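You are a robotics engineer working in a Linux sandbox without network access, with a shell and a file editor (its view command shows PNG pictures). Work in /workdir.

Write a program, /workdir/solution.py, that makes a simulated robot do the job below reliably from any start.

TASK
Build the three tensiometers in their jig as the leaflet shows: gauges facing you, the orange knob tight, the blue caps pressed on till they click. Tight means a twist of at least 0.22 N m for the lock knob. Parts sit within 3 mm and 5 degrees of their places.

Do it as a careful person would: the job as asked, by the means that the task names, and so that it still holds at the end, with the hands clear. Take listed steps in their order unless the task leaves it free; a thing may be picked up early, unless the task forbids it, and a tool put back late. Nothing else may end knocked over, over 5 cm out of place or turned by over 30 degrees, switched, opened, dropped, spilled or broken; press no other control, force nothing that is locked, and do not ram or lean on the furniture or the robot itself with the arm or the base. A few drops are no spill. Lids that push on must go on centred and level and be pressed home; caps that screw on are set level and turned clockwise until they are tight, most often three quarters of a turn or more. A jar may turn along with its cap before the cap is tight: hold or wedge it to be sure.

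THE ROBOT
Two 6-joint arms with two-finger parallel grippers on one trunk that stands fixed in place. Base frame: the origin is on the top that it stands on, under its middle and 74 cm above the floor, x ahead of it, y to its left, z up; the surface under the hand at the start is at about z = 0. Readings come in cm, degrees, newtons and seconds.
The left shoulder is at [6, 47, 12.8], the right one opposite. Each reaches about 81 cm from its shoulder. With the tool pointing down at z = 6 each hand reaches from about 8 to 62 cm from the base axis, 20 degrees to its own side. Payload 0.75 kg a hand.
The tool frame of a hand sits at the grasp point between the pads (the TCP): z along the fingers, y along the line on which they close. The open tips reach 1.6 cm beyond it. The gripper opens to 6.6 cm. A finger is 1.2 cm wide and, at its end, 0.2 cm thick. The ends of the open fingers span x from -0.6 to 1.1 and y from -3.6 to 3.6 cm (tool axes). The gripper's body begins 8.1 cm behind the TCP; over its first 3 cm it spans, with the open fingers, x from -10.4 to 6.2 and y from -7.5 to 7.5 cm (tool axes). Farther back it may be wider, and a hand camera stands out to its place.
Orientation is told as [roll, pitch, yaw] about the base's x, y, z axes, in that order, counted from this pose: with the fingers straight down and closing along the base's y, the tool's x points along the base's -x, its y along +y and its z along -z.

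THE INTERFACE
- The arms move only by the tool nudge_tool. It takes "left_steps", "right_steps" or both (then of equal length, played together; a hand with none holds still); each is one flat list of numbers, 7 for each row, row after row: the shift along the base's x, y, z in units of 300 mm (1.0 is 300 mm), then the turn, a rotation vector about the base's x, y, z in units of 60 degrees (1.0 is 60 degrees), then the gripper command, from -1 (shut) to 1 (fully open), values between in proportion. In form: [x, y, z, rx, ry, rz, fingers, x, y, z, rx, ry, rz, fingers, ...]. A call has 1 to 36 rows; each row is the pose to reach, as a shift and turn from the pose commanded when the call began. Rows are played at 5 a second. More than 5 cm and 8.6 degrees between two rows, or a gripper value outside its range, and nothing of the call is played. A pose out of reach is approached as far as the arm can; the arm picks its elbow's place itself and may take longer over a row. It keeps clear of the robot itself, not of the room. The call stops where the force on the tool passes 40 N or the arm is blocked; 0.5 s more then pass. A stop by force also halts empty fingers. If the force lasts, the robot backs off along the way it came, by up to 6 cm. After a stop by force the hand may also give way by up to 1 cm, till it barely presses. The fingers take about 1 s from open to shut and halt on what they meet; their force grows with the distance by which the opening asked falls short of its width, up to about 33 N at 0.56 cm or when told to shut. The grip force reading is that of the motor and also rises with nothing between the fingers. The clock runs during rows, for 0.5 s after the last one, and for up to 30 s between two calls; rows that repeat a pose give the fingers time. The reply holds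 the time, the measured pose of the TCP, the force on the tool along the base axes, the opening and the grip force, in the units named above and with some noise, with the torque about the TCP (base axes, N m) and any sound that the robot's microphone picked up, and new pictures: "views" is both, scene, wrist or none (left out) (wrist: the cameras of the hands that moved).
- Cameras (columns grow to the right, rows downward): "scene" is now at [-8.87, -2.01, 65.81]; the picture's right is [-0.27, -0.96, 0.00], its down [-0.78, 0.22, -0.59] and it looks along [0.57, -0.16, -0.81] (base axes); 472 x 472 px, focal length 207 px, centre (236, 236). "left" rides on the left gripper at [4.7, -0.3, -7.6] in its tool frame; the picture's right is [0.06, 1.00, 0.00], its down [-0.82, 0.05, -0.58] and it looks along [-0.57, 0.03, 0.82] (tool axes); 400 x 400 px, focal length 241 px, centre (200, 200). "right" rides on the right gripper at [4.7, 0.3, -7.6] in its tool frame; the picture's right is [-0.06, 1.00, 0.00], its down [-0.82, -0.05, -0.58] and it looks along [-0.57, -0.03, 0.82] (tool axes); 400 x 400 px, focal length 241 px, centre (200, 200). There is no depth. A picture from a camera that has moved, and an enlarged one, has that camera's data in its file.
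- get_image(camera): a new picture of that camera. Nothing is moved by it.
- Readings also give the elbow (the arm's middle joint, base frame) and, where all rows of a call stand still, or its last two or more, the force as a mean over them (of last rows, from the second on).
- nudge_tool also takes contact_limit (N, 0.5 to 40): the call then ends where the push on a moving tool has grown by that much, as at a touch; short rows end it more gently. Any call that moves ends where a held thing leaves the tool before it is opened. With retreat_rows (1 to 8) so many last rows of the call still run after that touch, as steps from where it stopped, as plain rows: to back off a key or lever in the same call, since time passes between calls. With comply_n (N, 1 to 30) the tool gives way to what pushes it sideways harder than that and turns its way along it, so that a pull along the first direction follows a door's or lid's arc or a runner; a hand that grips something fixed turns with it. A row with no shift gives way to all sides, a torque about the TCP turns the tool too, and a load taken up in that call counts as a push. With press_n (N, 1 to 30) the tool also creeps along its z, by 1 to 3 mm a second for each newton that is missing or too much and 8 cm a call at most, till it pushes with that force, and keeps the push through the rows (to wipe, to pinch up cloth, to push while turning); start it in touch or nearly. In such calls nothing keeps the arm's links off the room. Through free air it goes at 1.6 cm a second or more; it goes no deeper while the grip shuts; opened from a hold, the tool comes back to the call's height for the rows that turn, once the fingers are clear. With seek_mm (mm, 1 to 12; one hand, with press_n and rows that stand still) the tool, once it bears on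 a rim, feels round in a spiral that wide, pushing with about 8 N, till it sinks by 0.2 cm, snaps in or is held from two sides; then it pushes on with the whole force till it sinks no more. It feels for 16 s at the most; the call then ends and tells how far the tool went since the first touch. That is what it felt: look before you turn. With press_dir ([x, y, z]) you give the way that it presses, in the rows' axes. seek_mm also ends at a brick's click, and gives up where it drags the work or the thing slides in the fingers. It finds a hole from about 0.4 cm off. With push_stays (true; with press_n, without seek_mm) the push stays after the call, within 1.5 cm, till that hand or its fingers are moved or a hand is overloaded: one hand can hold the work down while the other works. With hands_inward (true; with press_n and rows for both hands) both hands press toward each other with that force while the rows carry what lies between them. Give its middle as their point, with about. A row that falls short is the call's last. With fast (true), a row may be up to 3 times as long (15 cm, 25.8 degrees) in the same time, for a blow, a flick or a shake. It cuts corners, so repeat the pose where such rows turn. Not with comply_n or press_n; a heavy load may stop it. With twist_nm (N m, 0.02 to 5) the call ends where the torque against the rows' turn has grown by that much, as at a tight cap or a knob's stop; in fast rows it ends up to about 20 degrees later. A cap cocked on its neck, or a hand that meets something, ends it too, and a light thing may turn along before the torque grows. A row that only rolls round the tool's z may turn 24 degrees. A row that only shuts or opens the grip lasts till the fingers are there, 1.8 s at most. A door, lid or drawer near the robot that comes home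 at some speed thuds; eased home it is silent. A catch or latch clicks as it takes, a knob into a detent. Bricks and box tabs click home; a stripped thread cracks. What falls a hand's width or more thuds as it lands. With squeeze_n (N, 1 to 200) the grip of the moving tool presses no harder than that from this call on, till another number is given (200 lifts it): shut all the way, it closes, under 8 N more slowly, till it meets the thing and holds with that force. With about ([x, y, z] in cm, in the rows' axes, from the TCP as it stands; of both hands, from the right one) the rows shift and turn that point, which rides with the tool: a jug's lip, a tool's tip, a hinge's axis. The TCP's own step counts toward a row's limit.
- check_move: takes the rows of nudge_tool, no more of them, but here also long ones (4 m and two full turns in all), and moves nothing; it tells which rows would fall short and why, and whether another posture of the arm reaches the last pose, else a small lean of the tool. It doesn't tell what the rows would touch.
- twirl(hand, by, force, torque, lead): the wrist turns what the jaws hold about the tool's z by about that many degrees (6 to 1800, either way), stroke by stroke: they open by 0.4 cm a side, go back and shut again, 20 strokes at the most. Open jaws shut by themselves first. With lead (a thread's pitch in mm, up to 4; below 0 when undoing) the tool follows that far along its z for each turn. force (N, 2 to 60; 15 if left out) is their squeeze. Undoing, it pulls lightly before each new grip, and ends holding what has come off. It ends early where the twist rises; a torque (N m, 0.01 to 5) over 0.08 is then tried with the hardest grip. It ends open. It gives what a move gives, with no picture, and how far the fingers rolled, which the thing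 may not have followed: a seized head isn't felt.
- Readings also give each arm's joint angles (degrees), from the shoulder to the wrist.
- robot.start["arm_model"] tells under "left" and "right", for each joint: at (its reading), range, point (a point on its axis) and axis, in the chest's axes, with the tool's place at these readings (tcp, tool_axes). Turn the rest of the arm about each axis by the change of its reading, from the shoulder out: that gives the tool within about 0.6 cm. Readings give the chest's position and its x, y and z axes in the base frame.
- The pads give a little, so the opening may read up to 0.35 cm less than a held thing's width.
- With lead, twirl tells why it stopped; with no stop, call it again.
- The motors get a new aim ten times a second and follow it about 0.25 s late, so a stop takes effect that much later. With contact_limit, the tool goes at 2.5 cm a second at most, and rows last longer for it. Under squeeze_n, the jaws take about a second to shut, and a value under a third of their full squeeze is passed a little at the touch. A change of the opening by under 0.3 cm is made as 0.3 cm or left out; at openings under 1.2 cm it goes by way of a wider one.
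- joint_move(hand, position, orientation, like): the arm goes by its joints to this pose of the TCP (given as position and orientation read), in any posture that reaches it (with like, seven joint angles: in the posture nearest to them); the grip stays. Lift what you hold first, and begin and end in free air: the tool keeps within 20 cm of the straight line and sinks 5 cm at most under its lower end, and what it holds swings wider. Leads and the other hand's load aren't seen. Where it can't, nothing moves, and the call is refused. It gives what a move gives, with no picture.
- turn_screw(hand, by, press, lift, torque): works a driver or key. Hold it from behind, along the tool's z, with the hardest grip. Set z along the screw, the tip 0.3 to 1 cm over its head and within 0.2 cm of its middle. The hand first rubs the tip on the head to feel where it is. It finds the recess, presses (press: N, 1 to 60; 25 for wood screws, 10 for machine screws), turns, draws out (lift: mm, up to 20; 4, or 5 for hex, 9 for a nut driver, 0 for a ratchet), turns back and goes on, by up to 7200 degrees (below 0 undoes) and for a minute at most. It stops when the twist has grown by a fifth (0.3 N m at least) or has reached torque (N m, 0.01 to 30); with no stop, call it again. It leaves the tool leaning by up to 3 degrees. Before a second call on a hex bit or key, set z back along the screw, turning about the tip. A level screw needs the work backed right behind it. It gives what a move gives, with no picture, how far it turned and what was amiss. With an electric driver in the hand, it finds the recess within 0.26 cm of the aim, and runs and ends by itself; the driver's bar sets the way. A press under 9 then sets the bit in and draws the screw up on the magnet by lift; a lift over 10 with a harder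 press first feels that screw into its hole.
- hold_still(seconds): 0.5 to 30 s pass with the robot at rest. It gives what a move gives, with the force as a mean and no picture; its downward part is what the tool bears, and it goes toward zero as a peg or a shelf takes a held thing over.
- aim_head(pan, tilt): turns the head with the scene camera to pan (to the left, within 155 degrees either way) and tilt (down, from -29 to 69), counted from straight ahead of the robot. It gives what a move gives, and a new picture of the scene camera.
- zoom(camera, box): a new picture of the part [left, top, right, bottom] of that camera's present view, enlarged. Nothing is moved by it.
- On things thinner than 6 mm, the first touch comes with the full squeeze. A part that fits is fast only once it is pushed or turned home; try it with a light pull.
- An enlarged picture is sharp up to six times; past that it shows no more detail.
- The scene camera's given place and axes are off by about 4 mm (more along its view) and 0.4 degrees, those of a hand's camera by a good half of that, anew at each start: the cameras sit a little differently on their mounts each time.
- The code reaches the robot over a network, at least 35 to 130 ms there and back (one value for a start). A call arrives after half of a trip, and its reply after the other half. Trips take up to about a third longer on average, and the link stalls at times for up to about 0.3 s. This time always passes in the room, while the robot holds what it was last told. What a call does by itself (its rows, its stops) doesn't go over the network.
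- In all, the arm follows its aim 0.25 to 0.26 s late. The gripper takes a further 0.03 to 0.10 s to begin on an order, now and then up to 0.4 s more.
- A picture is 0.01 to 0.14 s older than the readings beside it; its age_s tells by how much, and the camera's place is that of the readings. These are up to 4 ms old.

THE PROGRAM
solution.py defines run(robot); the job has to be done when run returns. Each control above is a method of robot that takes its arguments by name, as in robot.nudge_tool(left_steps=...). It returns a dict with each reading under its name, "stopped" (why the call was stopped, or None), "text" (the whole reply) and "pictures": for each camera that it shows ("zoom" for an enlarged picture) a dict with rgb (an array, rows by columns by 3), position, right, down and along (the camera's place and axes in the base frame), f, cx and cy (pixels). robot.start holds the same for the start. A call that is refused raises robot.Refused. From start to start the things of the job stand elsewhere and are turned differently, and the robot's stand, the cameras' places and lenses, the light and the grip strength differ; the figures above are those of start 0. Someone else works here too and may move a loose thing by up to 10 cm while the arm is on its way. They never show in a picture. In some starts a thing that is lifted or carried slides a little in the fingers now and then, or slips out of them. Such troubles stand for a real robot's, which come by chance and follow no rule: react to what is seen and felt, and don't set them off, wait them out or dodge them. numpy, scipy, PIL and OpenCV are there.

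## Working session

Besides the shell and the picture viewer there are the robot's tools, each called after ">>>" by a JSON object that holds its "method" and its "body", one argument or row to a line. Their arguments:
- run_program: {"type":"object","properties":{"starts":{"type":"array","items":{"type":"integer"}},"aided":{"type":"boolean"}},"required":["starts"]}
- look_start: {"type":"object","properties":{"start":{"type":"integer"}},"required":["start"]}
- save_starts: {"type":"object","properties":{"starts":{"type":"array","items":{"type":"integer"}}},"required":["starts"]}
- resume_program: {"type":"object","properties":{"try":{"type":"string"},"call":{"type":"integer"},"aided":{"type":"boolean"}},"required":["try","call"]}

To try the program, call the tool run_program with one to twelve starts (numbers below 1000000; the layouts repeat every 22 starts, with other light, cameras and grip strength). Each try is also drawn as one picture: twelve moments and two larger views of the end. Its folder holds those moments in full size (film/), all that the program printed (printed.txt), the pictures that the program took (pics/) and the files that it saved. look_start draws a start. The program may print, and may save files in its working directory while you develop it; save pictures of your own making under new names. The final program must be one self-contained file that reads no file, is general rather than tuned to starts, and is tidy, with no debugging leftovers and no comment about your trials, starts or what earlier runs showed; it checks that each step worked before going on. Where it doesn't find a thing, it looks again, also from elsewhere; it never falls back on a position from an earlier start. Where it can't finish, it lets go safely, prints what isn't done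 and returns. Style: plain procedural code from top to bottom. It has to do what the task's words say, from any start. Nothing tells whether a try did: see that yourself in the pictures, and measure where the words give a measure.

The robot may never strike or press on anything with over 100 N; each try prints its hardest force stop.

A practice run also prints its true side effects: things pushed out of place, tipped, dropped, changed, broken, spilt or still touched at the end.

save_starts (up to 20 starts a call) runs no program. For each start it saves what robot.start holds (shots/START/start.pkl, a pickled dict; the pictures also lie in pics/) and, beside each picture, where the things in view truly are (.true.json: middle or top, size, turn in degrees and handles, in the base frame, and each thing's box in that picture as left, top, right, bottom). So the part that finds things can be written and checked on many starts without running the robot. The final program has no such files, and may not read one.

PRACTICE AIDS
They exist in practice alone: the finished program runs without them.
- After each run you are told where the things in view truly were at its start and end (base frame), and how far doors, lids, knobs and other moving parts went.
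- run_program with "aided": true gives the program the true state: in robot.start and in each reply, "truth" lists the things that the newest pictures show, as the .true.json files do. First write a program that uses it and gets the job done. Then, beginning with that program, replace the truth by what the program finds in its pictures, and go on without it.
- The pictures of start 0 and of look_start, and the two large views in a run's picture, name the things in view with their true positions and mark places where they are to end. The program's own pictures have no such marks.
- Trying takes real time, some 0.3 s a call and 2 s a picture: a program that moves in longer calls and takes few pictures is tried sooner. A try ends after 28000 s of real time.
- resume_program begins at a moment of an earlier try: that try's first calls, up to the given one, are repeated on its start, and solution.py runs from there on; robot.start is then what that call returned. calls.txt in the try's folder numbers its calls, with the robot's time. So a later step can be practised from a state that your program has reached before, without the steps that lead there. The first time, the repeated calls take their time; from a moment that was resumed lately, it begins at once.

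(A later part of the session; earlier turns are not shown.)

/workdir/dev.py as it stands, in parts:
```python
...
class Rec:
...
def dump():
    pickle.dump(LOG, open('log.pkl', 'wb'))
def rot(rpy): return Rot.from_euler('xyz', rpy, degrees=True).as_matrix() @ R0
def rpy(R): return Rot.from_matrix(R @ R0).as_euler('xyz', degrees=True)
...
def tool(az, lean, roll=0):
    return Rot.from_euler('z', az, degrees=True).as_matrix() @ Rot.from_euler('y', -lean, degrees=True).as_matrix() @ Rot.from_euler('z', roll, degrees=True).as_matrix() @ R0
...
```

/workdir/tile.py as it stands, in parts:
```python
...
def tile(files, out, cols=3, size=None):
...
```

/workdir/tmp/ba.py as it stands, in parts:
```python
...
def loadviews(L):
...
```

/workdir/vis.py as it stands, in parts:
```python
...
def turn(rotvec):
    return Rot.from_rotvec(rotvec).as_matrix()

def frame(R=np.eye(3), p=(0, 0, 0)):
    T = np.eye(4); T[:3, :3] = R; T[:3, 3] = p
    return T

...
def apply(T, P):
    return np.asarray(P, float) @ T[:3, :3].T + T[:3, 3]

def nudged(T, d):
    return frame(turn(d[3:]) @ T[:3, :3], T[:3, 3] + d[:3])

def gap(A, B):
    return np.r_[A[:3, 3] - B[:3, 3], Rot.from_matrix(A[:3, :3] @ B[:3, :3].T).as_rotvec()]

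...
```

View /workdir/tmp/a.png

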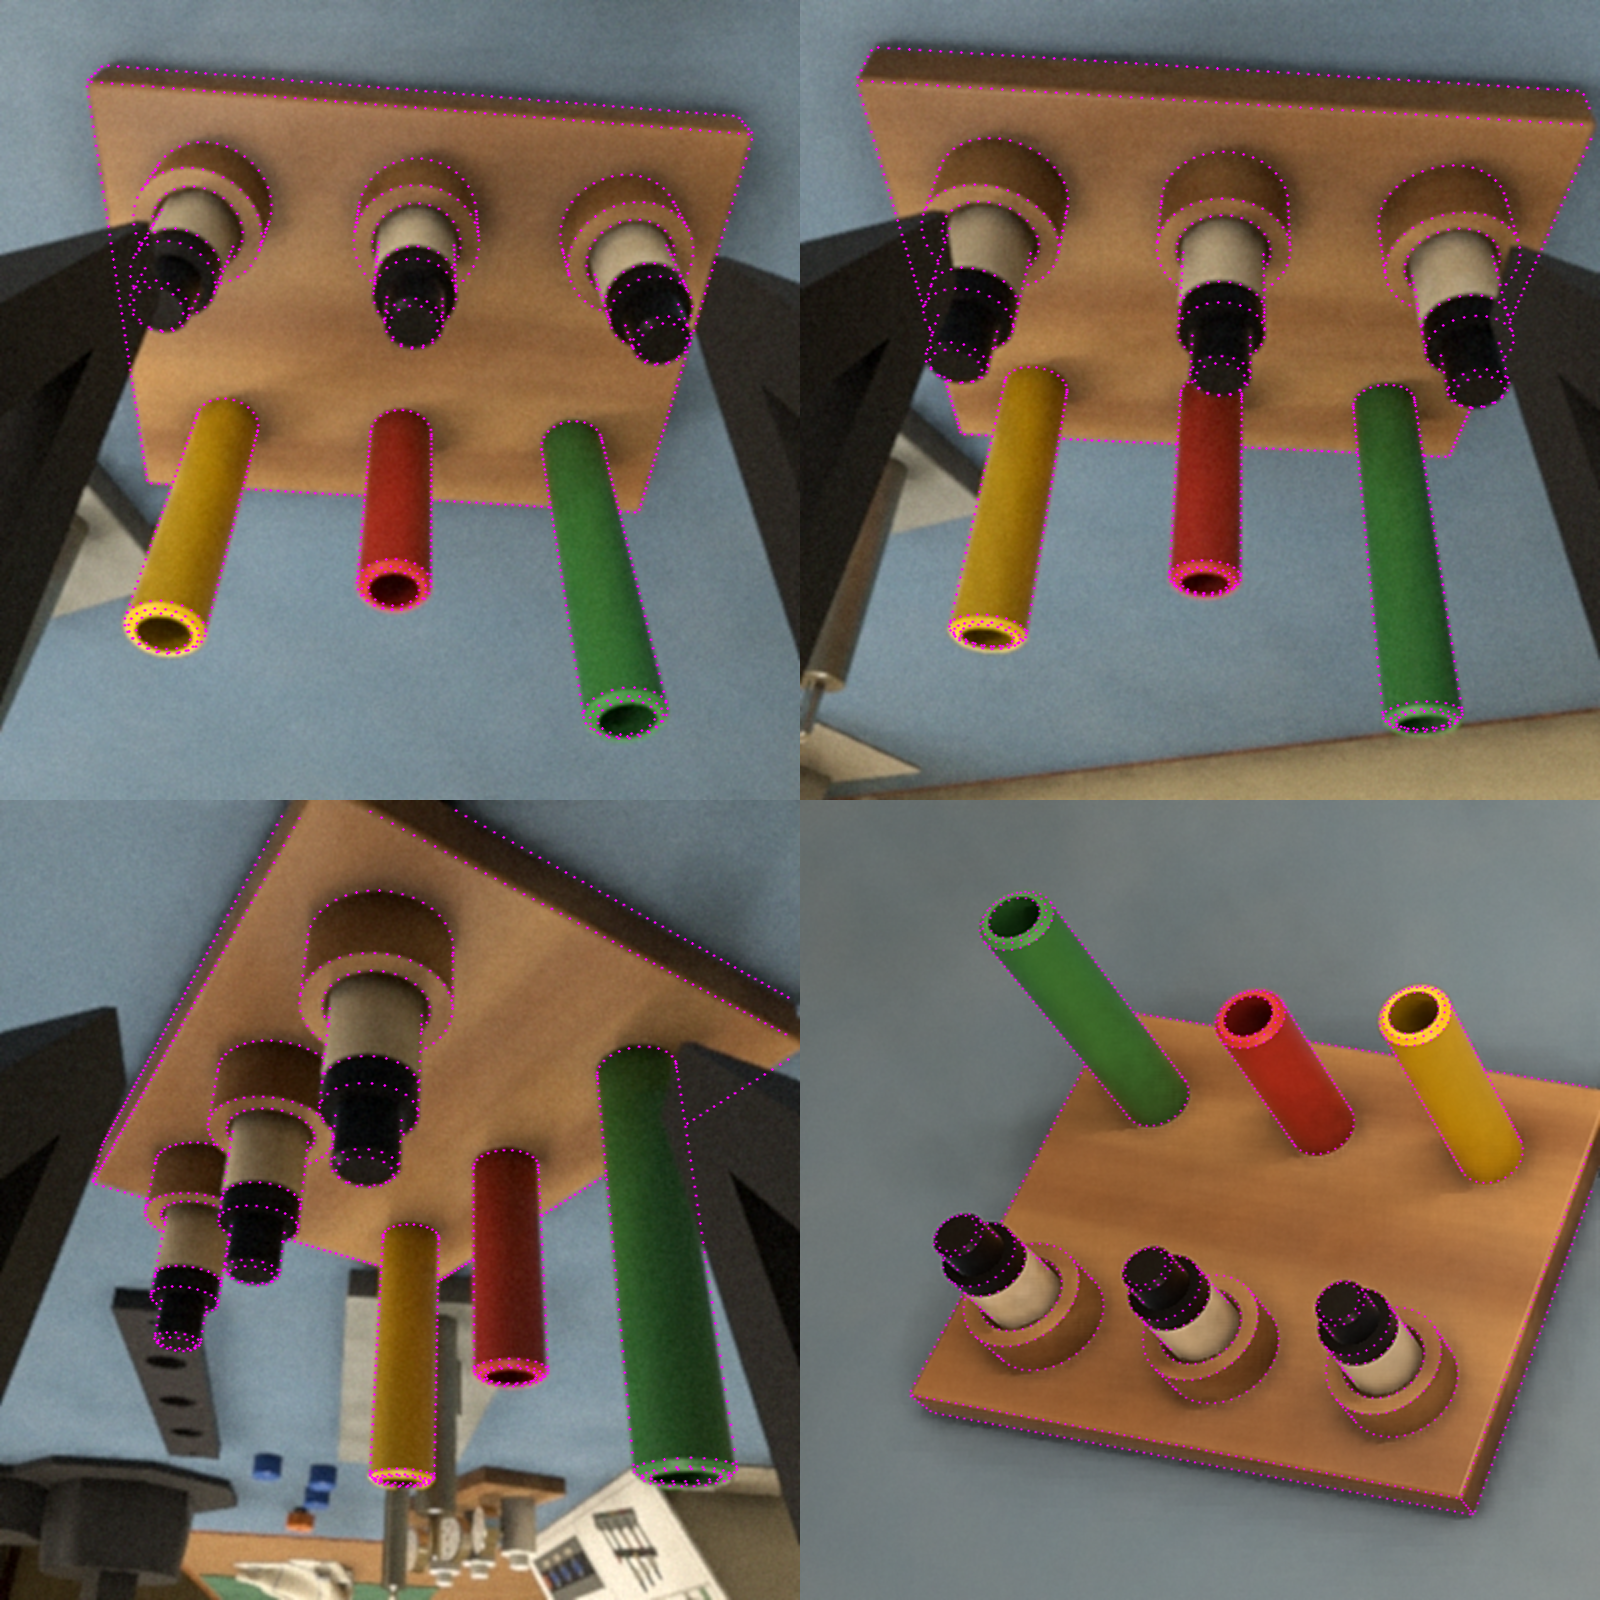

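View /workdir/tmp/b.png

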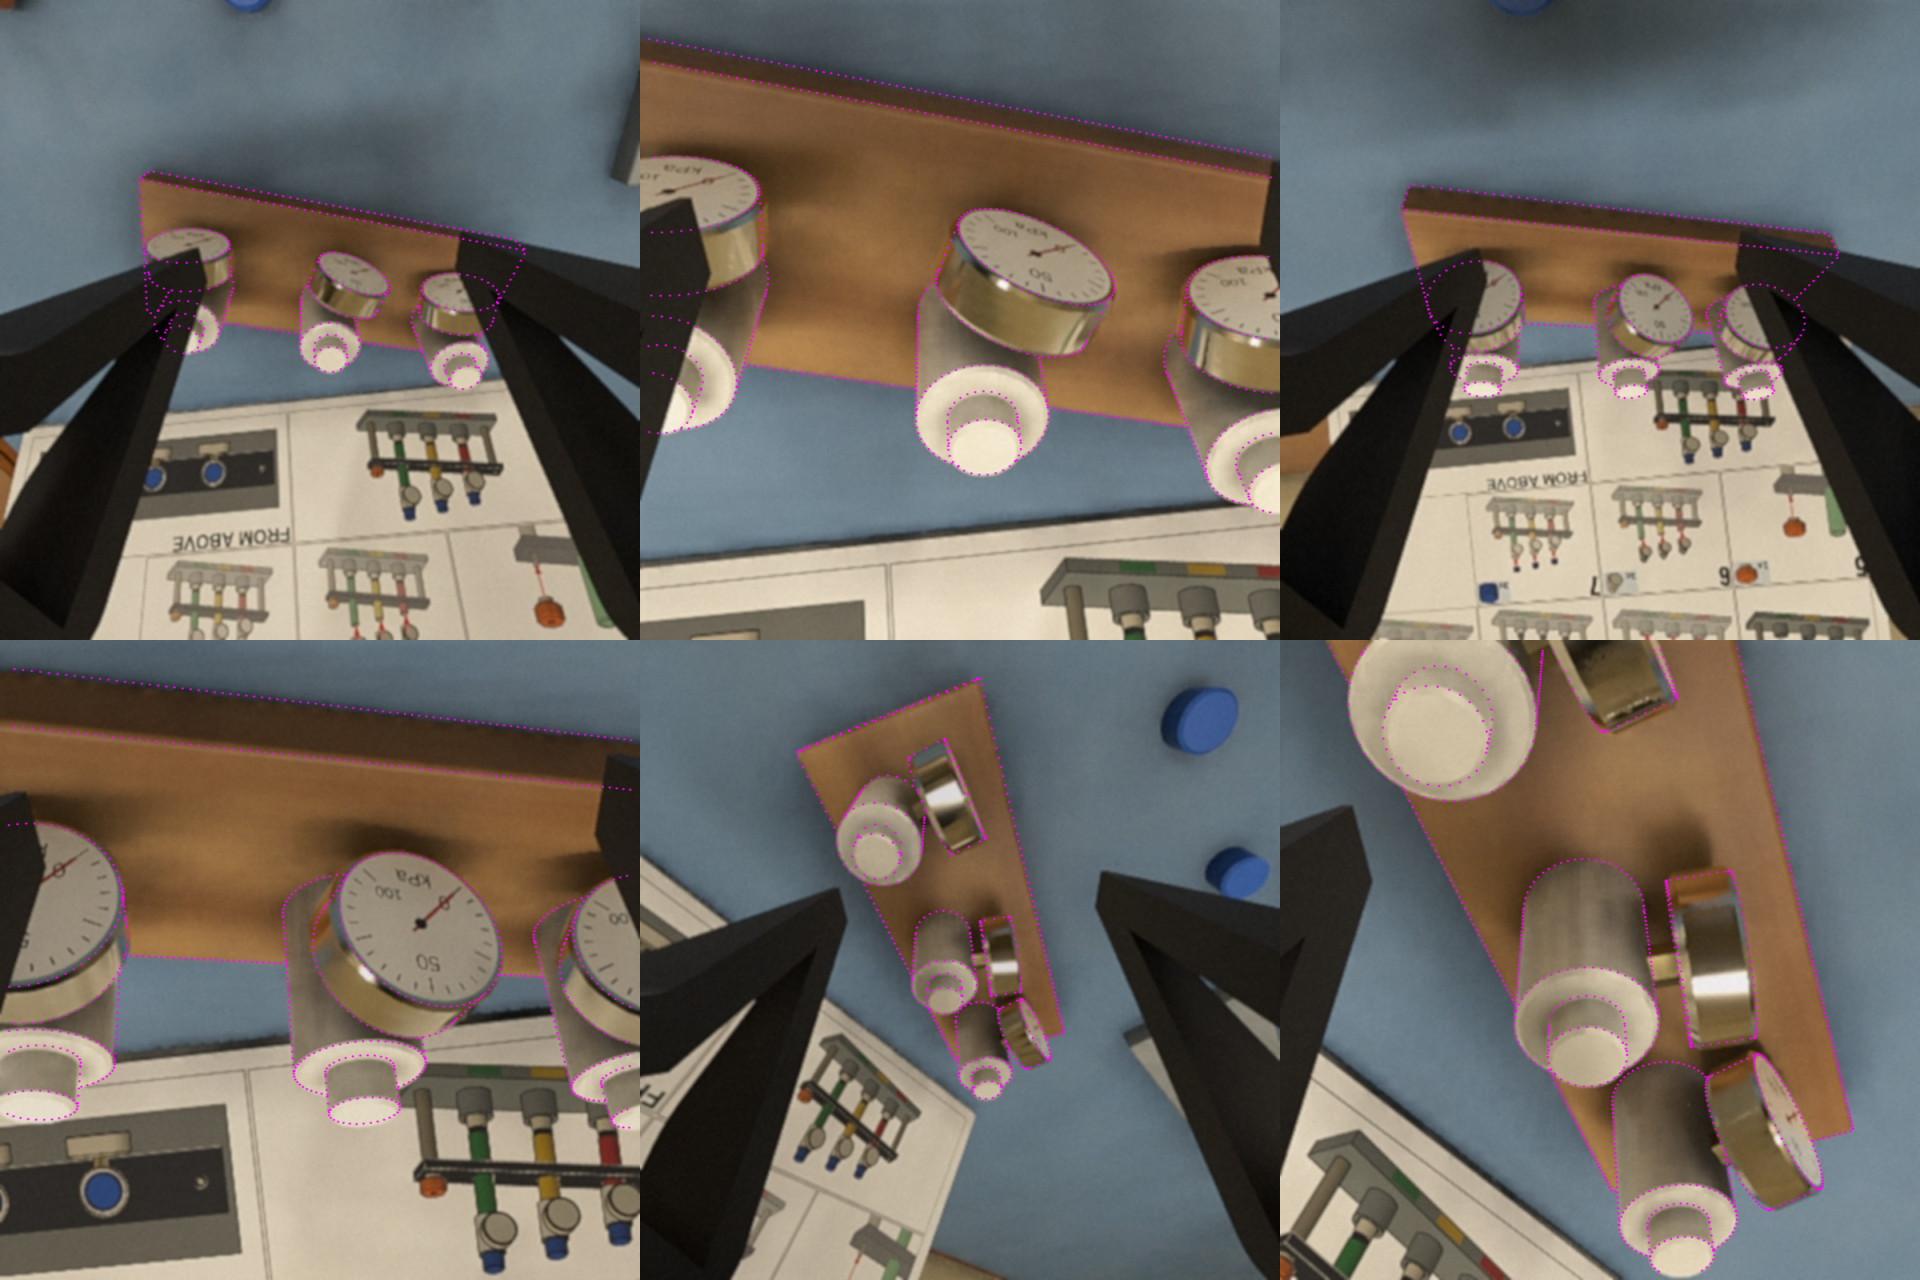

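```bash
cd /workdir; cat > tmp/armfit.py <<'EOF'
from ba import *
L=pickle.load(open('runs/004_start0/log.pkl','rb')); V=loadviews(L)
g,old=pickle.load(open('tmp/geo3.pkl','rb'))
st=L[0]['r']; np.set_printoptions(precision=2,suppress=True,linewidth=160)
J6=[0,1,3,4,5,6]
def chain(m,q):
    T=frame(p=st['chest position']); A=[];P=[]
    for k in J6:
        a=np.array(m['axis'][k]); a/=np.linalg.norm(a); p=np.array(m['point'][k])
        A.append(T[:3,:3]@a); P.append(apply(T,p))
        R=turn(a*np.radians(q[k]-m['at'][k])); T=T@frame(R,p-R@p)
    return T@frame(np.array(m['tool_axes']).T,m['tcp']),np.array(A),np.array(P)
rows=[];ys=[]
for n,cam,C,C0,s in old:
    if cam!='right': continue
    r=V[n,cam]['r']; q=r[cam+'_joint angles']; T,A,P=chain(st['arm_model'][cam],q)
    J=np.r_[np.cross(A,C0[:3,3]-P).T,A.T]
    e=gap(C,C0); dq=np.degrees(np.linalg.solve(J,e))
    com=T[:3,3]-T[:3,2]*11
    tau=[A[j]@np.cross(com-P[j],-Z) for j in range(6)]
    prevq=np.array(L[n-1]['r'][cam+'_joint angles'])
    print(n,np.array(q)[J6],'fk err',T[:3,3]-r[cam+'_position'],'dq',dq,'tau',np.array(tau)[1:5],np.sign(np.array(q)-prevq)[J6].astype(int))
    X=np.c_[J,J[:,1:5]*np.array(tau)[1:5]/10,np.r_[np.eye(3),np.zeros((3,3))],np.r_[T[:3,:3],np.zeros((3,3))]]
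    rows.append(X); ys.append(e)
w=np.tile([1/.05]*3+[1/.003]*3,len(ys)); X=np.vstack(rows); y=np.concatenate(ys)
pri=np.r_[[.05]*6,[.03]*4,[.3]*3,[.2]*3]
th=np.linalg.solve((X*w[:,None]**2).T@X+np.diag(1/pri**2),(X*w[:,None]**2).T@y)
print(np.degrees(th[:10]),th[10:]); print((y-X@th).reshape(-1,6)*[1,1,1,57.3,57.3,57.3])
EOF
python3 tmp/armfit.py
```

```text
2 [60.3  6.8 85.8  8.1 92.7 60.4] fk err [-0.03 -0.02 -0.01] dq [-0.77 -0.57  0.66  0.95  0.88  3.57] tau [38.61 29.14 -1.27 -0.82] [ 1 -1  1  1 -1  1]
3 [66.2  2.7 97.7  0.6 79.2 66.1] fk err [0.02 0.   0.05] dq [-0.92 -0.4   0.58  1.11  0.83  3.4 ] tau [36.93 29.57 -0.1   0.06] [ 1 -1  1 -1 -1  1]
4 [ 76.3   0.3 106.1 -12.2  71.2  79.6] fk err [-0.   -0.03 -0.01] dq [-1.1  -0.49  0.57  1.47  0.76  3.06] tau [35.32 29.21  1.71  0.32] [ 1 -1  1 -1 -1  1]
5 [ 62.7  -6.9 105.3   0.8  82.5  32.7] fk err [-0.02 -0.03 -0.05] dq [-1.46 -0.2   0.13  1.25  1.24  2.87] tau [31.84 29.54 -0.13 -0.14] [-1 -1 -1  1  1 -1]
6 [ 51.6  -9.1 105.9   1.4  83.1  -8.5] fk err [-0.03 -0.03 -0.08] dq [-1.57  0.25 -0.37  1.09  1.4   2.77] tau [30.93 29.8  -0.22  0.02] [-1 -1  1  1  1 -1]
7 [ 42.6  -5.  102.4   0.6  82.9 -47.7] fk err [ 0.01 -0.04  0.01] dq [-1.02  0.57 -0.9   0.61  1.48  3.42] tau [33.02 29.7  -0.1  -0.04] [-1  1 -1 -1 -1 -1]
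8 [ 19.9 -13.4 127.1  27.5  60.3 -82.7] fk err [ 0.04 -0.02  0.01] dq [-1.21  0.98 -1.17  0.63  1.62  3.52] tau [27.6  28.77 -3.3   0.48] [-1 -1  1  1 -1 -1]
9 [ 46.  -33.2 141.9   6.8  47.3 -17.1] fk err [-0.01 -0.01 -0.04] dq [-2.74  0.89 -0.85  2.47  1.94  0.85] tau [20.63 32.08 -0.74  3.61] [ 1 -1  1 -1 -1  1]
10 [ 36.1 -37.8 167.1  66.5  18.7 -83.1] fk err [ 0.   -0.03 -0.02] dq [-4.27  1.06 -0.69  2.21  3.86  0.15] tau [15.38 29.07 -2.04  0.8 ] [-1 -1  1  1 -1 -1]
11 [ 45.9 -39.5 165.9  32.4  14.  -39.1] fk err [ 0.03 -0.02  0.04] dq [-4.4   0.44 -0.47  9.85  3.19 -7.35] tau [15.58 30.07 -0.94  4.63] [ 1 -1 -1 -1 -1  1]
12 [73.   0.7 89.3 -1.4 91.  71.5] fk err [-0.02 -0.01 -0.03] dq [-0.96 -0.48  0.75  1.13  0.71  3.32] tau [36.16 29.84  0.21 -0.15] [ 1  1 -1 -1  1  1]
13 [ 71.5  13.3  76.2  -0.5  90.9 102. ] fk err [ 0.03 -0.03  0.03] dq [-0.66 -0.54  0.73  1.14  0.72  3.65] tau [42.63 29.94  0.07 -0.06] [-1  1 -1  1 -1  1]
14 [ 68.1  26.2  56.4  -0.5  97.3 127.6] fk err [ 0.04 -0.01 -0.  ] dq [-0.55 -0.75  1.2   1.17  0.29  3.77] tau [48.36 29.77  0.07  0.02] [-1  1 -1  0  1  1]
15 [ 58.7  24.3  57.9   4.5  90.  149.4] fk err [-0.01  0.    0.04] dq [-0.46 -0.29  0.27  1.06  0.7   3.85] tau [48.71 30.94 -0.71  1.22] [-1 -1  1  1 -1  1]
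16 [62.6  5.8 97.5  2.1 78.4 63.1] fk err [-0.01 -0.03 -0.07] dq [-0.78 -0.58  0.77  0.96  0.68  3.55] tau [37.88 28.93 -0.32 -0.27] [ 1 -1  1 -1 -1 -1]
[-0.14  0.77  0.88  1.06  0.86  4.19 -0.11 -0.37  0.64  0.59] [ 0.35 -0.38  0.34  0.05 -0.21  0.2 ]
[[-0.11 -0.02  0.02  0.08 -0.01 -0.01]
 [-0.01  0.02 -0.07  0.02  0.04 -0.  ]
 [ 0.07  0.03  0.01  0.05  0.24  0.08]
 [ 0.06 -0.02  0.03  0.01  0.24 -0.01]
 [ 0.03 -0.04  0.04 -0.11  0.15  0.  ]
 [-0.08  0.05  0.14 -0.38 -0.23 -0.05]
 [-0.01 -0.02  0.09 -0.12 -0.14 -0.07]
 [ 0.08  0.01  0.01 -0.24  0.3   0.07]
 [ 0.01 -0.02 -0.04  0.07  0.01 -0.03]
 [-0.02 -0.01 -0.02  0.21  0.01 -0.08]
 [ 0.05  0.01 -0.12  0.02  0.07  0.05]
 [ 0.02  0.03 -0.02  0.04  0.07  0.02]
 [ 0.03 -0.02 -0.04  0.16  0.04  0.02]
 [-0.01  0.    0.02  0.2  -0.13  0.01]
 [-0.1  -0.02 -0.04  0.11 -0.13  0.02]]
```

```bash
cd /workdir; cat > tmp/dead.py <<'EOF'
import sys; sys.path.insert(0,'/workdir')
from vis import *
import pickle
from dev import rot
L=pickle.load(open(sys.argv[1]+'/log.pkl','rb'))
st=L[0]['r']; np.set_printoptions(precision=2,suppress=True,linewidth=180)
J6=[0,1,3,4,5,6]
def chain(m,q):
    T=frame(p=st['chest position']); A=[];P=[]
    for i,k in enumerate(J6):
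        a=np.array(m['axis'][k]); a/=np.linalg.norm(a); p=np.array(m['point'][k])
        A.append(T[:3,:3]@a); P.append(apply(T,p))
        R=turn(a*np.radians(q[i]-m['at'][k])); T=T@frame(R,p-R@p)
    U,_,Vt=np.linalg.svd(np.array(m['tool_axes']).T)
    return T@frame(U@Vt,m['tcp']),np.array(A),np.array(P)
def ik(m,T,q):
    q=np.array(q,float)
    for _ in range(10):
        F,A,P=chain(m,q); J=np.r_[np.cross(A,F[:3,3]-P).T,A.T]; q+=np.degrees(np.linalg.solve(J,gap(T,F)))
    return q
for h in('right','left'):
    m=st['arm_model'][h]; cmd=frame(rot(st[h+'_orientation']),st[h+'_position']); qp=np.array(st[h+'_joint angles'])[J6]
    for l in L[1:]:
        if h+'_steps' in l['args']:
            row=np.array(l['args'][h+'_steps'][-7:]); cmd=nudged(cmd,np.r_[row[:3]*30,np.radians(row[3:6]*60)]); r=l['r']
            q=np.array(r[h+'_joint angles'])[J6]; T=frame(rot(r[h+'_orientation']),r[h+'_position']); q=ik(m,T,q)
            qc=ik(m,cmd,q); F,A,P=chain(m,q); J=np.r_[np.cross(A,F[:3,3]-P).T/100,A.T]
            tau=J.T@np.r_[r[h+'_contact_force'],r[h+'_wrist_torque']]
            print(h[0],l['n'],'moved',q-qp,'cmd-q',qc-q,'tau',tau,'SHORT' if 'out of reach' in r['text'] else ''); qp=q
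EOF
python3 tmp/dead.py runs/004_start0 | cut -c1-190 | sed -n '1,15p;16,48p'
```

```text
r 2 moved [  9.26  -6.01  20.29   8.04 -10.28   9.67] cmd-q [-0.05 -0.51  0.25  0.63 -0.03 -0.08] tau [-0.33 -0.3  -2.28 -0.07 -1.44 -0.05] 
r 3 moved [  5.96  -4.01  11.9   -7.52 -13.37   5.69] cmd-q [ 0.17 -0.09 -0.09  0.03  0.11  0.06] tau [-0.36 -0.06 -1.85 -0.16 -1.18 -0.08] 
r 4 moved [ 10.14  -2.39   8.3  -12.92  -7.96  13.6 ] cmd-q [ 2.72  0.02  1.78 -3.37 -1.71  4.48] tau [ 0.   -0.17 -1.89 -0.2  -1.09 -0.04] SHORT
r 5 moved [-13.66  -7.27  -0.8   13.1   11.25 -46.91] cmd-q [ 2.16 -1.96  2.66 -2.38 -4.07  2.64] tau [ 0.11  1.12  0.81  0.02 -0.23  0.05] 
r 6 moved [-11.08  -2.26   0.6    0.57   0.54 -41.24] cmd-q [ 1.07 -2.84  4.55 -0.86 -5.48  1.13] tau [ 0.53  0.15 -0.96  0.42 -0.83  0.03] 
r 7 moved [ -9.     4.2   -3.45  -0.7   -0.15 -39.12] cmd-q [-0.3  -2.14  4.01  1.12 -5.57 -0.51] tau [0.13 0.23 1.52 0.17 0.97 0.05] 
r 8 moved [-22.65  -8.42  24.71  26.77 -22.53 -35.02] cmd-q [-1.16 -1.52  4.33  4.33 -4.42 -4.49] tau [-0.07  0.03 -1.46  0.31 -0.81  0.02] 
r 9 moved [ 26.03 -19.82  14.74 -20.66 -13.02  65.51] cmd-q [ 2.95 -1.75  4.43 -2.22 -6.6   3.82] tau [-0.44 -0.28 -1.75 -0.17 -0.9  -0.01] 
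r 10 moved [ -9.78  -4.62  25.25  59.49 -28.76 -65.74] cmd-q [  2.82   3.12   4.33  37.13  -4.07 -35.48] tau [ 0.12 -0.56 -1.18  0.14  0.02 -0.02] 
r 11 moved [  9.72  -1.58  -1.16 -33.74  -4.62  43.71] cmd-q [-1205.68   -80.61   -21.51  2898.63  -584.93 -2544.08] tau [-0.14  0.77  1.31 -0.13  0.38 -0.02] SHORT
r 12 moved [ 27.05  40.12 -76.69 -33.96  77.05 110.69] cmd-q [  2.08  27.13 -44.85  17.26  34.26  32.36] tau [-0.    0.51  2.23 -0.08  1.18 -0.03] 
r 13 moved [ -1.45  12.61 -13.     0.96  -0.2   30.44] cmd-q [ -0.81  22.97 -42.95  23.92  26.72  31.08] tau [ 0.19  0.35  2.13  0.1   1.52 -0.08] 
r 14 moved [ -3.42  12.91 -19.89   0.01   6.55  25.62] cmd-q [ -1.21  22.17 -45.9   25.99  19.59  33.87] tau [ 0.02  1.32  2.92 -0.02  1.94 -0.07] 
r 15 moved [-9.43 -1.91  1.61  4.95 -7.42 21.84] cmd-q [ 0.49  0.28 -5.69 21.38 -6.27 22.65] tau [ 0.03 -0.51 -2.74 -0.01 -2.25 -0.06] 
r 16 moved [  3.92 -18.58  39.5   -2.39 -11.58 -86.45] cmd-q [  4.82  20.64 -36.01  12.81  33.39  29.46] tau [-0.07 -0.21 -2.28  0.12 -1.39  0.07] 
r 22 moved [-0.01 -0.01  0.02 -0.   -0.   -0.1 ] cmd-q [  4.71  20.74 -36.18  12.78  33.47  29.47] tau [-0.13  0.65 -1.23  0.13 -1.17  0.12] 
r 23 moved [ 0.01 -0.01  0.01 -0.    0.   -0.08] cmd-q [  4.59  20.84 -36.34  12.75  33.56  29.46] tau [-0.32 -0.07 -1.5  -0.03 -1.01  0.08] 
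r 24 moved [ 0.05  0.02 -0.02 -0.1  -0.03 -0.13] cmd-q [  4.43  20.92 -36.47  12.82  33.67  29.49] tau [-0.03 -0.04 -1.62  0.08 -1.04  0.07] 
r 25 moved [-0.01 -0.02  0.02 -0.   -0.   -0.01] cmd-q [  4.55  20.85 -36.34  12.85  33.59  29.6 ] tau [-0.22  0.05 -1.27  0.01 -0.87  0.11] 
r 26 moved [0. 0. 0. 0. 0. 0.] cmd-q [  4.66  20.75 -36.18  12.88  33.51  29.69] tau [ 0.16  0.36 -1.14  0.13 -0.92  0.02] 
r 27 moved [-0.04 -0.05  0.2   0.09 -0.11 -0.07] cmd-q [  4.81  20.7  -36.23  12.82  33.53  29.86] tau [-0.08 -0.11 -2.12  0.06 -1.36 -0.02] 
r 28 moved [ 0.01 -0.01  0.01  0.   -0.    0.01] cmd-q [  4.9   20.62 -36.09  12.85  33.45  29.94] tau [-0.37 -0.08 -1.51 -0.18 -1.02 -0.04] 
r 29 moved [ 0.13 -0.11  0.1  -0.09 -0.04  0.05] cmd-q [  4.88  20.64 -36.04  12.98  33.41  29.98] tau [-0.82  0.15 -1.93 -0.45 -1.37 -0.09] 
r 30 moved [ 0.14 -0.13  0.07  0.    0.05  0.14] cmd-q [  4.84  20.67 -35.97  13.    33.27  29.94] tau [-0.31  0.13 -1.84 -0.16 -1.31 -0.08] 
r 31 moved [ 0.17  0.01  0.04  0.01 -0.06  0.17] cmd-q [  4.72  20.89 -36.37  13.03  33.45  29.86] tau [-0.28  0.03 -1.15 -0.14 -0.78 -0.06] 
r 32 moved [ 0.03 -0.   -0.01  0.    0.02  0.03] cmd-q [  4.73  21.12 -36.73  13.06  33.56  29.91] tau [-0.11  0.47 -0.06 -0.06 -0.28 -0.08] 
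r 33 moved [ 0.02 -0.07  0.08  0.05 -0.11  0.01] cmd-q [  4.75  21.41 -37.18  13.04  33.79  29.98] tau [-0.06  0.6   0.88 -0.04  0.22 -0.05] 
r 34 moved [ 0.06  0.02 -0.05  0.    0.02  0.06] cmd-q [  4.73  21.62 -37.51  13.07  33.9   30.01] tau [-0.23  0.62  1.42 -0.11  0.61 -0.04] 
r 35 moved [ 0.01  0.01 -0.04  0.    0.02  0.01] cmd-q [  4.68  21.38 -37.1   13.04  33.75  29.91] tau [-0.36  0.38  0.9  -0.2   0.37 -0.03] 
r 36 moved [-0.   -0.   -0.01 -0.    0.02  0.  ] cmd-q [  4.64  21.16 -36.72  13.01  33.6   29.83] tau [-0.25  0.48  0.41 -0.1  -0.01 -0.03] 
r 37 moved [ 0.02  0.   -0.02  0.    0.02  0.02] cmd-q [  4.58  20.93 -36.33  12.98  33.46  29.72] tau [-0.1   0.21 -0.58  0.01 -0.52 -0.02] 
r 38 moved [-0.01 -0.05  0.1   0.   -0.05 -0.01] cmd-q [  4.54  20.75 -36.06  12.95  33.39  29.64] tau [-0.09 -0.18 -2.11  0.05 -1.34 -0.  ] 
r 39 moved [ 0.03 -0.    0.03 -0.05  0.07  0.04] cmd-q [  4.46  20.53 -35.73  12.96  33.2   29.52] tau [-0.19 -0.35 -2.2  -0.01 -1.27  0.  ] 
r 40 moved [-0.   -0.03  0.1   0.   -0.07 -0.  ] cmd-q [  4.46  20.57 -36.03  12.98  33.46  29.58] tau [-0.25  0.17 -1.7  -0.05 -1.32  0.01] 
r 41 moved [ 0.03 -0.02 -0.02 -0.05  0.12  0.04] cmd-q [  4.43  20.59 -36.22  13.05  33.53  29.59] tau [-0.24  0.47 -1.08 -0.11 -1.03  0.01] 
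r 42 moved [-0.04  0.02 -0.05  0.09  0.31 -0.06] cmd-q [  4.47  20.59 -36.37  12.98  33.41  29.71] tau [-0.16  1.08  0.01 -0.06 -0.64 -0.01] 
r 43 moved [ 0.02 -0.19  0.1   0.    0.08  0.02] cmd-q [  4.45  20.78 -36.68  13.    33.52  29.74] tau [-0.05  0.67 -0.75  0.06 -0.95  0.04] 
r 44 moved [-0.01 -0.02  0.01 -0.    0.01 -0.01] cmd-q [  4.46  20.79 -36.48  12.98  33.31  29.69] tau [ 0.04  0.65 -0.54  0.1  -0.8   0.02] 
r 45 moved [ 0.02 -0.01 -0.01 -0.04 -0.11  0.03] cmd-q [  4.44  20.79 -36.26  13.01  33.24  29.6 ] tau [ 0.2  -0.08 -1.59  0.18 -0.99  0.02] 
r 46 moved [-0.01 -0.02 -0.02  0.   -0.19 -0.01] cmd-q [  4.45  20.8  -36.04  12.99  33.23  29.56] tau [-0.41  0.2  -1.02 -0.2  -0.77 -0.01] 
r 47 moved [-0.02 -0.02  0.05  0.   -0.25 -0.02] cmd-q [  4.47  20.82 -35.88  12.97  33.29  29.52] tau [ 0.21 -0.17 -1.69  0.21 -1.03  0.03] 
r 48 moved [-0.01 -0.02  0.02 -0.   -0.   -0.01] cmd-q [  4.48  20.84 -35.9   12.97  33.29  29.53] tau [ 0.28 -0.2  -1.69  0.25 -1.    0.07] 
r 49 moved [-0.01 -0.02  0.02 -0.   -0.   -0.01] cmd-q [  4.48  20.85 -35.92  12.97  33.3   29.54] tau [ 0.33 -0.39 -1.56  0.26 -0.79  0.01] 
r 51 moved [-34.92 -25.14   8.38  -1.12  16.27 -35.11] cmd-q [ 16.4   15.13 -20.98   3.47  26.96  39.92] tau [ 0.18  0.91  1.09  0.22 -0.08  0.1 ] 
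r 52 moved [-19.75   3.36  19.09  -0.4  -24.83 -19.39] cmd-q [ 20.76   8.68 -13.58  -3.33  27.9   43.02] tau [ 0.08 -0.71 -0.86  0.22  0.01  0.1 ] 
r 54 moved [  5.31 -17.45  25.72  -9.08 -29.98  10.91] cmd-q [ 30.08  11.22 -18.24  -5.66  36.06  53.46] tau [-0.27 -0.16 -1.41 -0.21 -0.67  0.  ] 
r 56 moved [-17.62  24.82 -30.38   9.77  29.6  -84.09] cmd-q [ 32.51  -6.59   0.44 -22.55  14.21  59.1 ] tau [0.22 0.48 2.05 0.26 0.97 0.1 ] 
r 58 moved [ -4.05 -28.96  32.83  -2.39  -4.87  56.3 ] cmd-q [41.44  8.44 -9.28 -1.   24.99 64.44] tau [ 0.33 -0.39 -1.51  0.39 -0.76 -0.06] 
```

```bash
cd /workdir; cat >> dev.py <<'EOF'
from vis import *
J6=[0,1,3,4,5,6]
def chain(st,h,q):
    m=st['arm_model'][h]; T=frame(p=st['chest position']); A=[];P=[]
    for i,k in enumerate(J6):
        a=np.array(m['axis'][k]); a/=np.linalg.norm(a); p=np.array(m['point'][k])
        A.append(T[:3,:3]@a); P.append(apply(T,p))
        R=turn(a*np.radians(q[i]-m['at'][k])); T=T@frame(R,p-R@p)
    U,_,Vt=np.linalg.svd(np.array(m['tool_axes']).T)
    T=T@frame(U@Vt,m['tcp']); A=np.array(A); P=np.array(P)
    return T,np.r_[np.cross(A,T[:3,3]-P).T,A.T]
def ik(st,h,T,q):
    q=np.array(q,float)
    for _ in range(10):
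        F,J=chain(st,h,q); q+=np.degrees(np.linalg.solve(J,gap(T,F)))
    return q
def read(r,h): return frame(rot(r[h+'_orientation']),r[h+'_position'])
def qread(st,r,h): return ik(st,h,read(r,h),np.array(r[h+'_joint angles'])[J6])
def steps(cmd,poses,g):
    out=[]
    for T in poses:
        d=gap(T,cmd); out+=list(d[:3]/30)+list(np.degrees(d[3:])/60)+[g]
    return [float(x) for x in out]
EOF
cat > solution.py <<'EOF'
import sys; sys.path.insert(0, '/workdir')
from dev import *
np.set_printoptions(precision=2,suppress=True,linewidth=180)
def run(robot):
    rb = Rec(robot); st = robot.start; t0 = time.time(); print('begin', t0)
    rng = np.random.default_rng(1)
    try:
        rb.joint_move(hand='left', position=[25, 40, 28], orientation=[0, 0, 0])
        h = 'right'
        for base in [frame(tool(40, 0), [28, -18, 22]), frame(tool(68, 45), [30, 15, 24])]:
            rb.joint_move(hand=h, position=list(base[:3, 3]), orientation=list(rpy(base[:3, :3])))
            cmd = base; qp = qread(st, rb.last, h)
            def play(poses, tag):
                nonlocal cmd, qp
                r = rb.nudge_tool(right_steps=steps(cmd, poses, 1.)); cmd = poses[-1]
                q = qread(st, r, h); qc = ik(st, h, cmd, q)
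                print(tag, 'moved', q - qp, 'cmd-q', qc - q, 'err', gap(read(r, h), cmd)[:3], 'SHORT' if 'out of reach' in r['text'] else ''); qp = q
                return qc
            for k in range(12):
                q0 = ik(st, h, base, qp)
                T = chain(st, h, q0 + rng.choice([-1, 1], 6) * rng.uniform(.3, 1.6, 6))[0]
                d = gap(T, cmd)
                qc = play([nudged(cmd, d * f) for f in (.33, .67, 1, 1)], 'mv ')
                if k % 3 == 0: play([cmd] * 5, '  hold')
                if k >= 4:
                    A = np.array([.6, .8, 1., .8, 1., .8]) * [1, -1, 1, 1, 1, 1]
                    per = 1 + k % 2; n = 12 // per; amp = (2.0 if per == 1 else 1.3) * (1 if k < 8 else 1.5)
                    F = chain(st, h, qc)[0]
                    play([nudged(cmd, gap(chain(st, h, qc + A * amp * (-1) ** i * (1 - i / n))[0], F)) for i in range(n) for _ in range(per)] + [cmd], '  dither%d %.1f' % (per, amp))
        print('end', time.time(), time.time() - t0)
    finally:
        dump()
EOF
```

```text
(no output)
```

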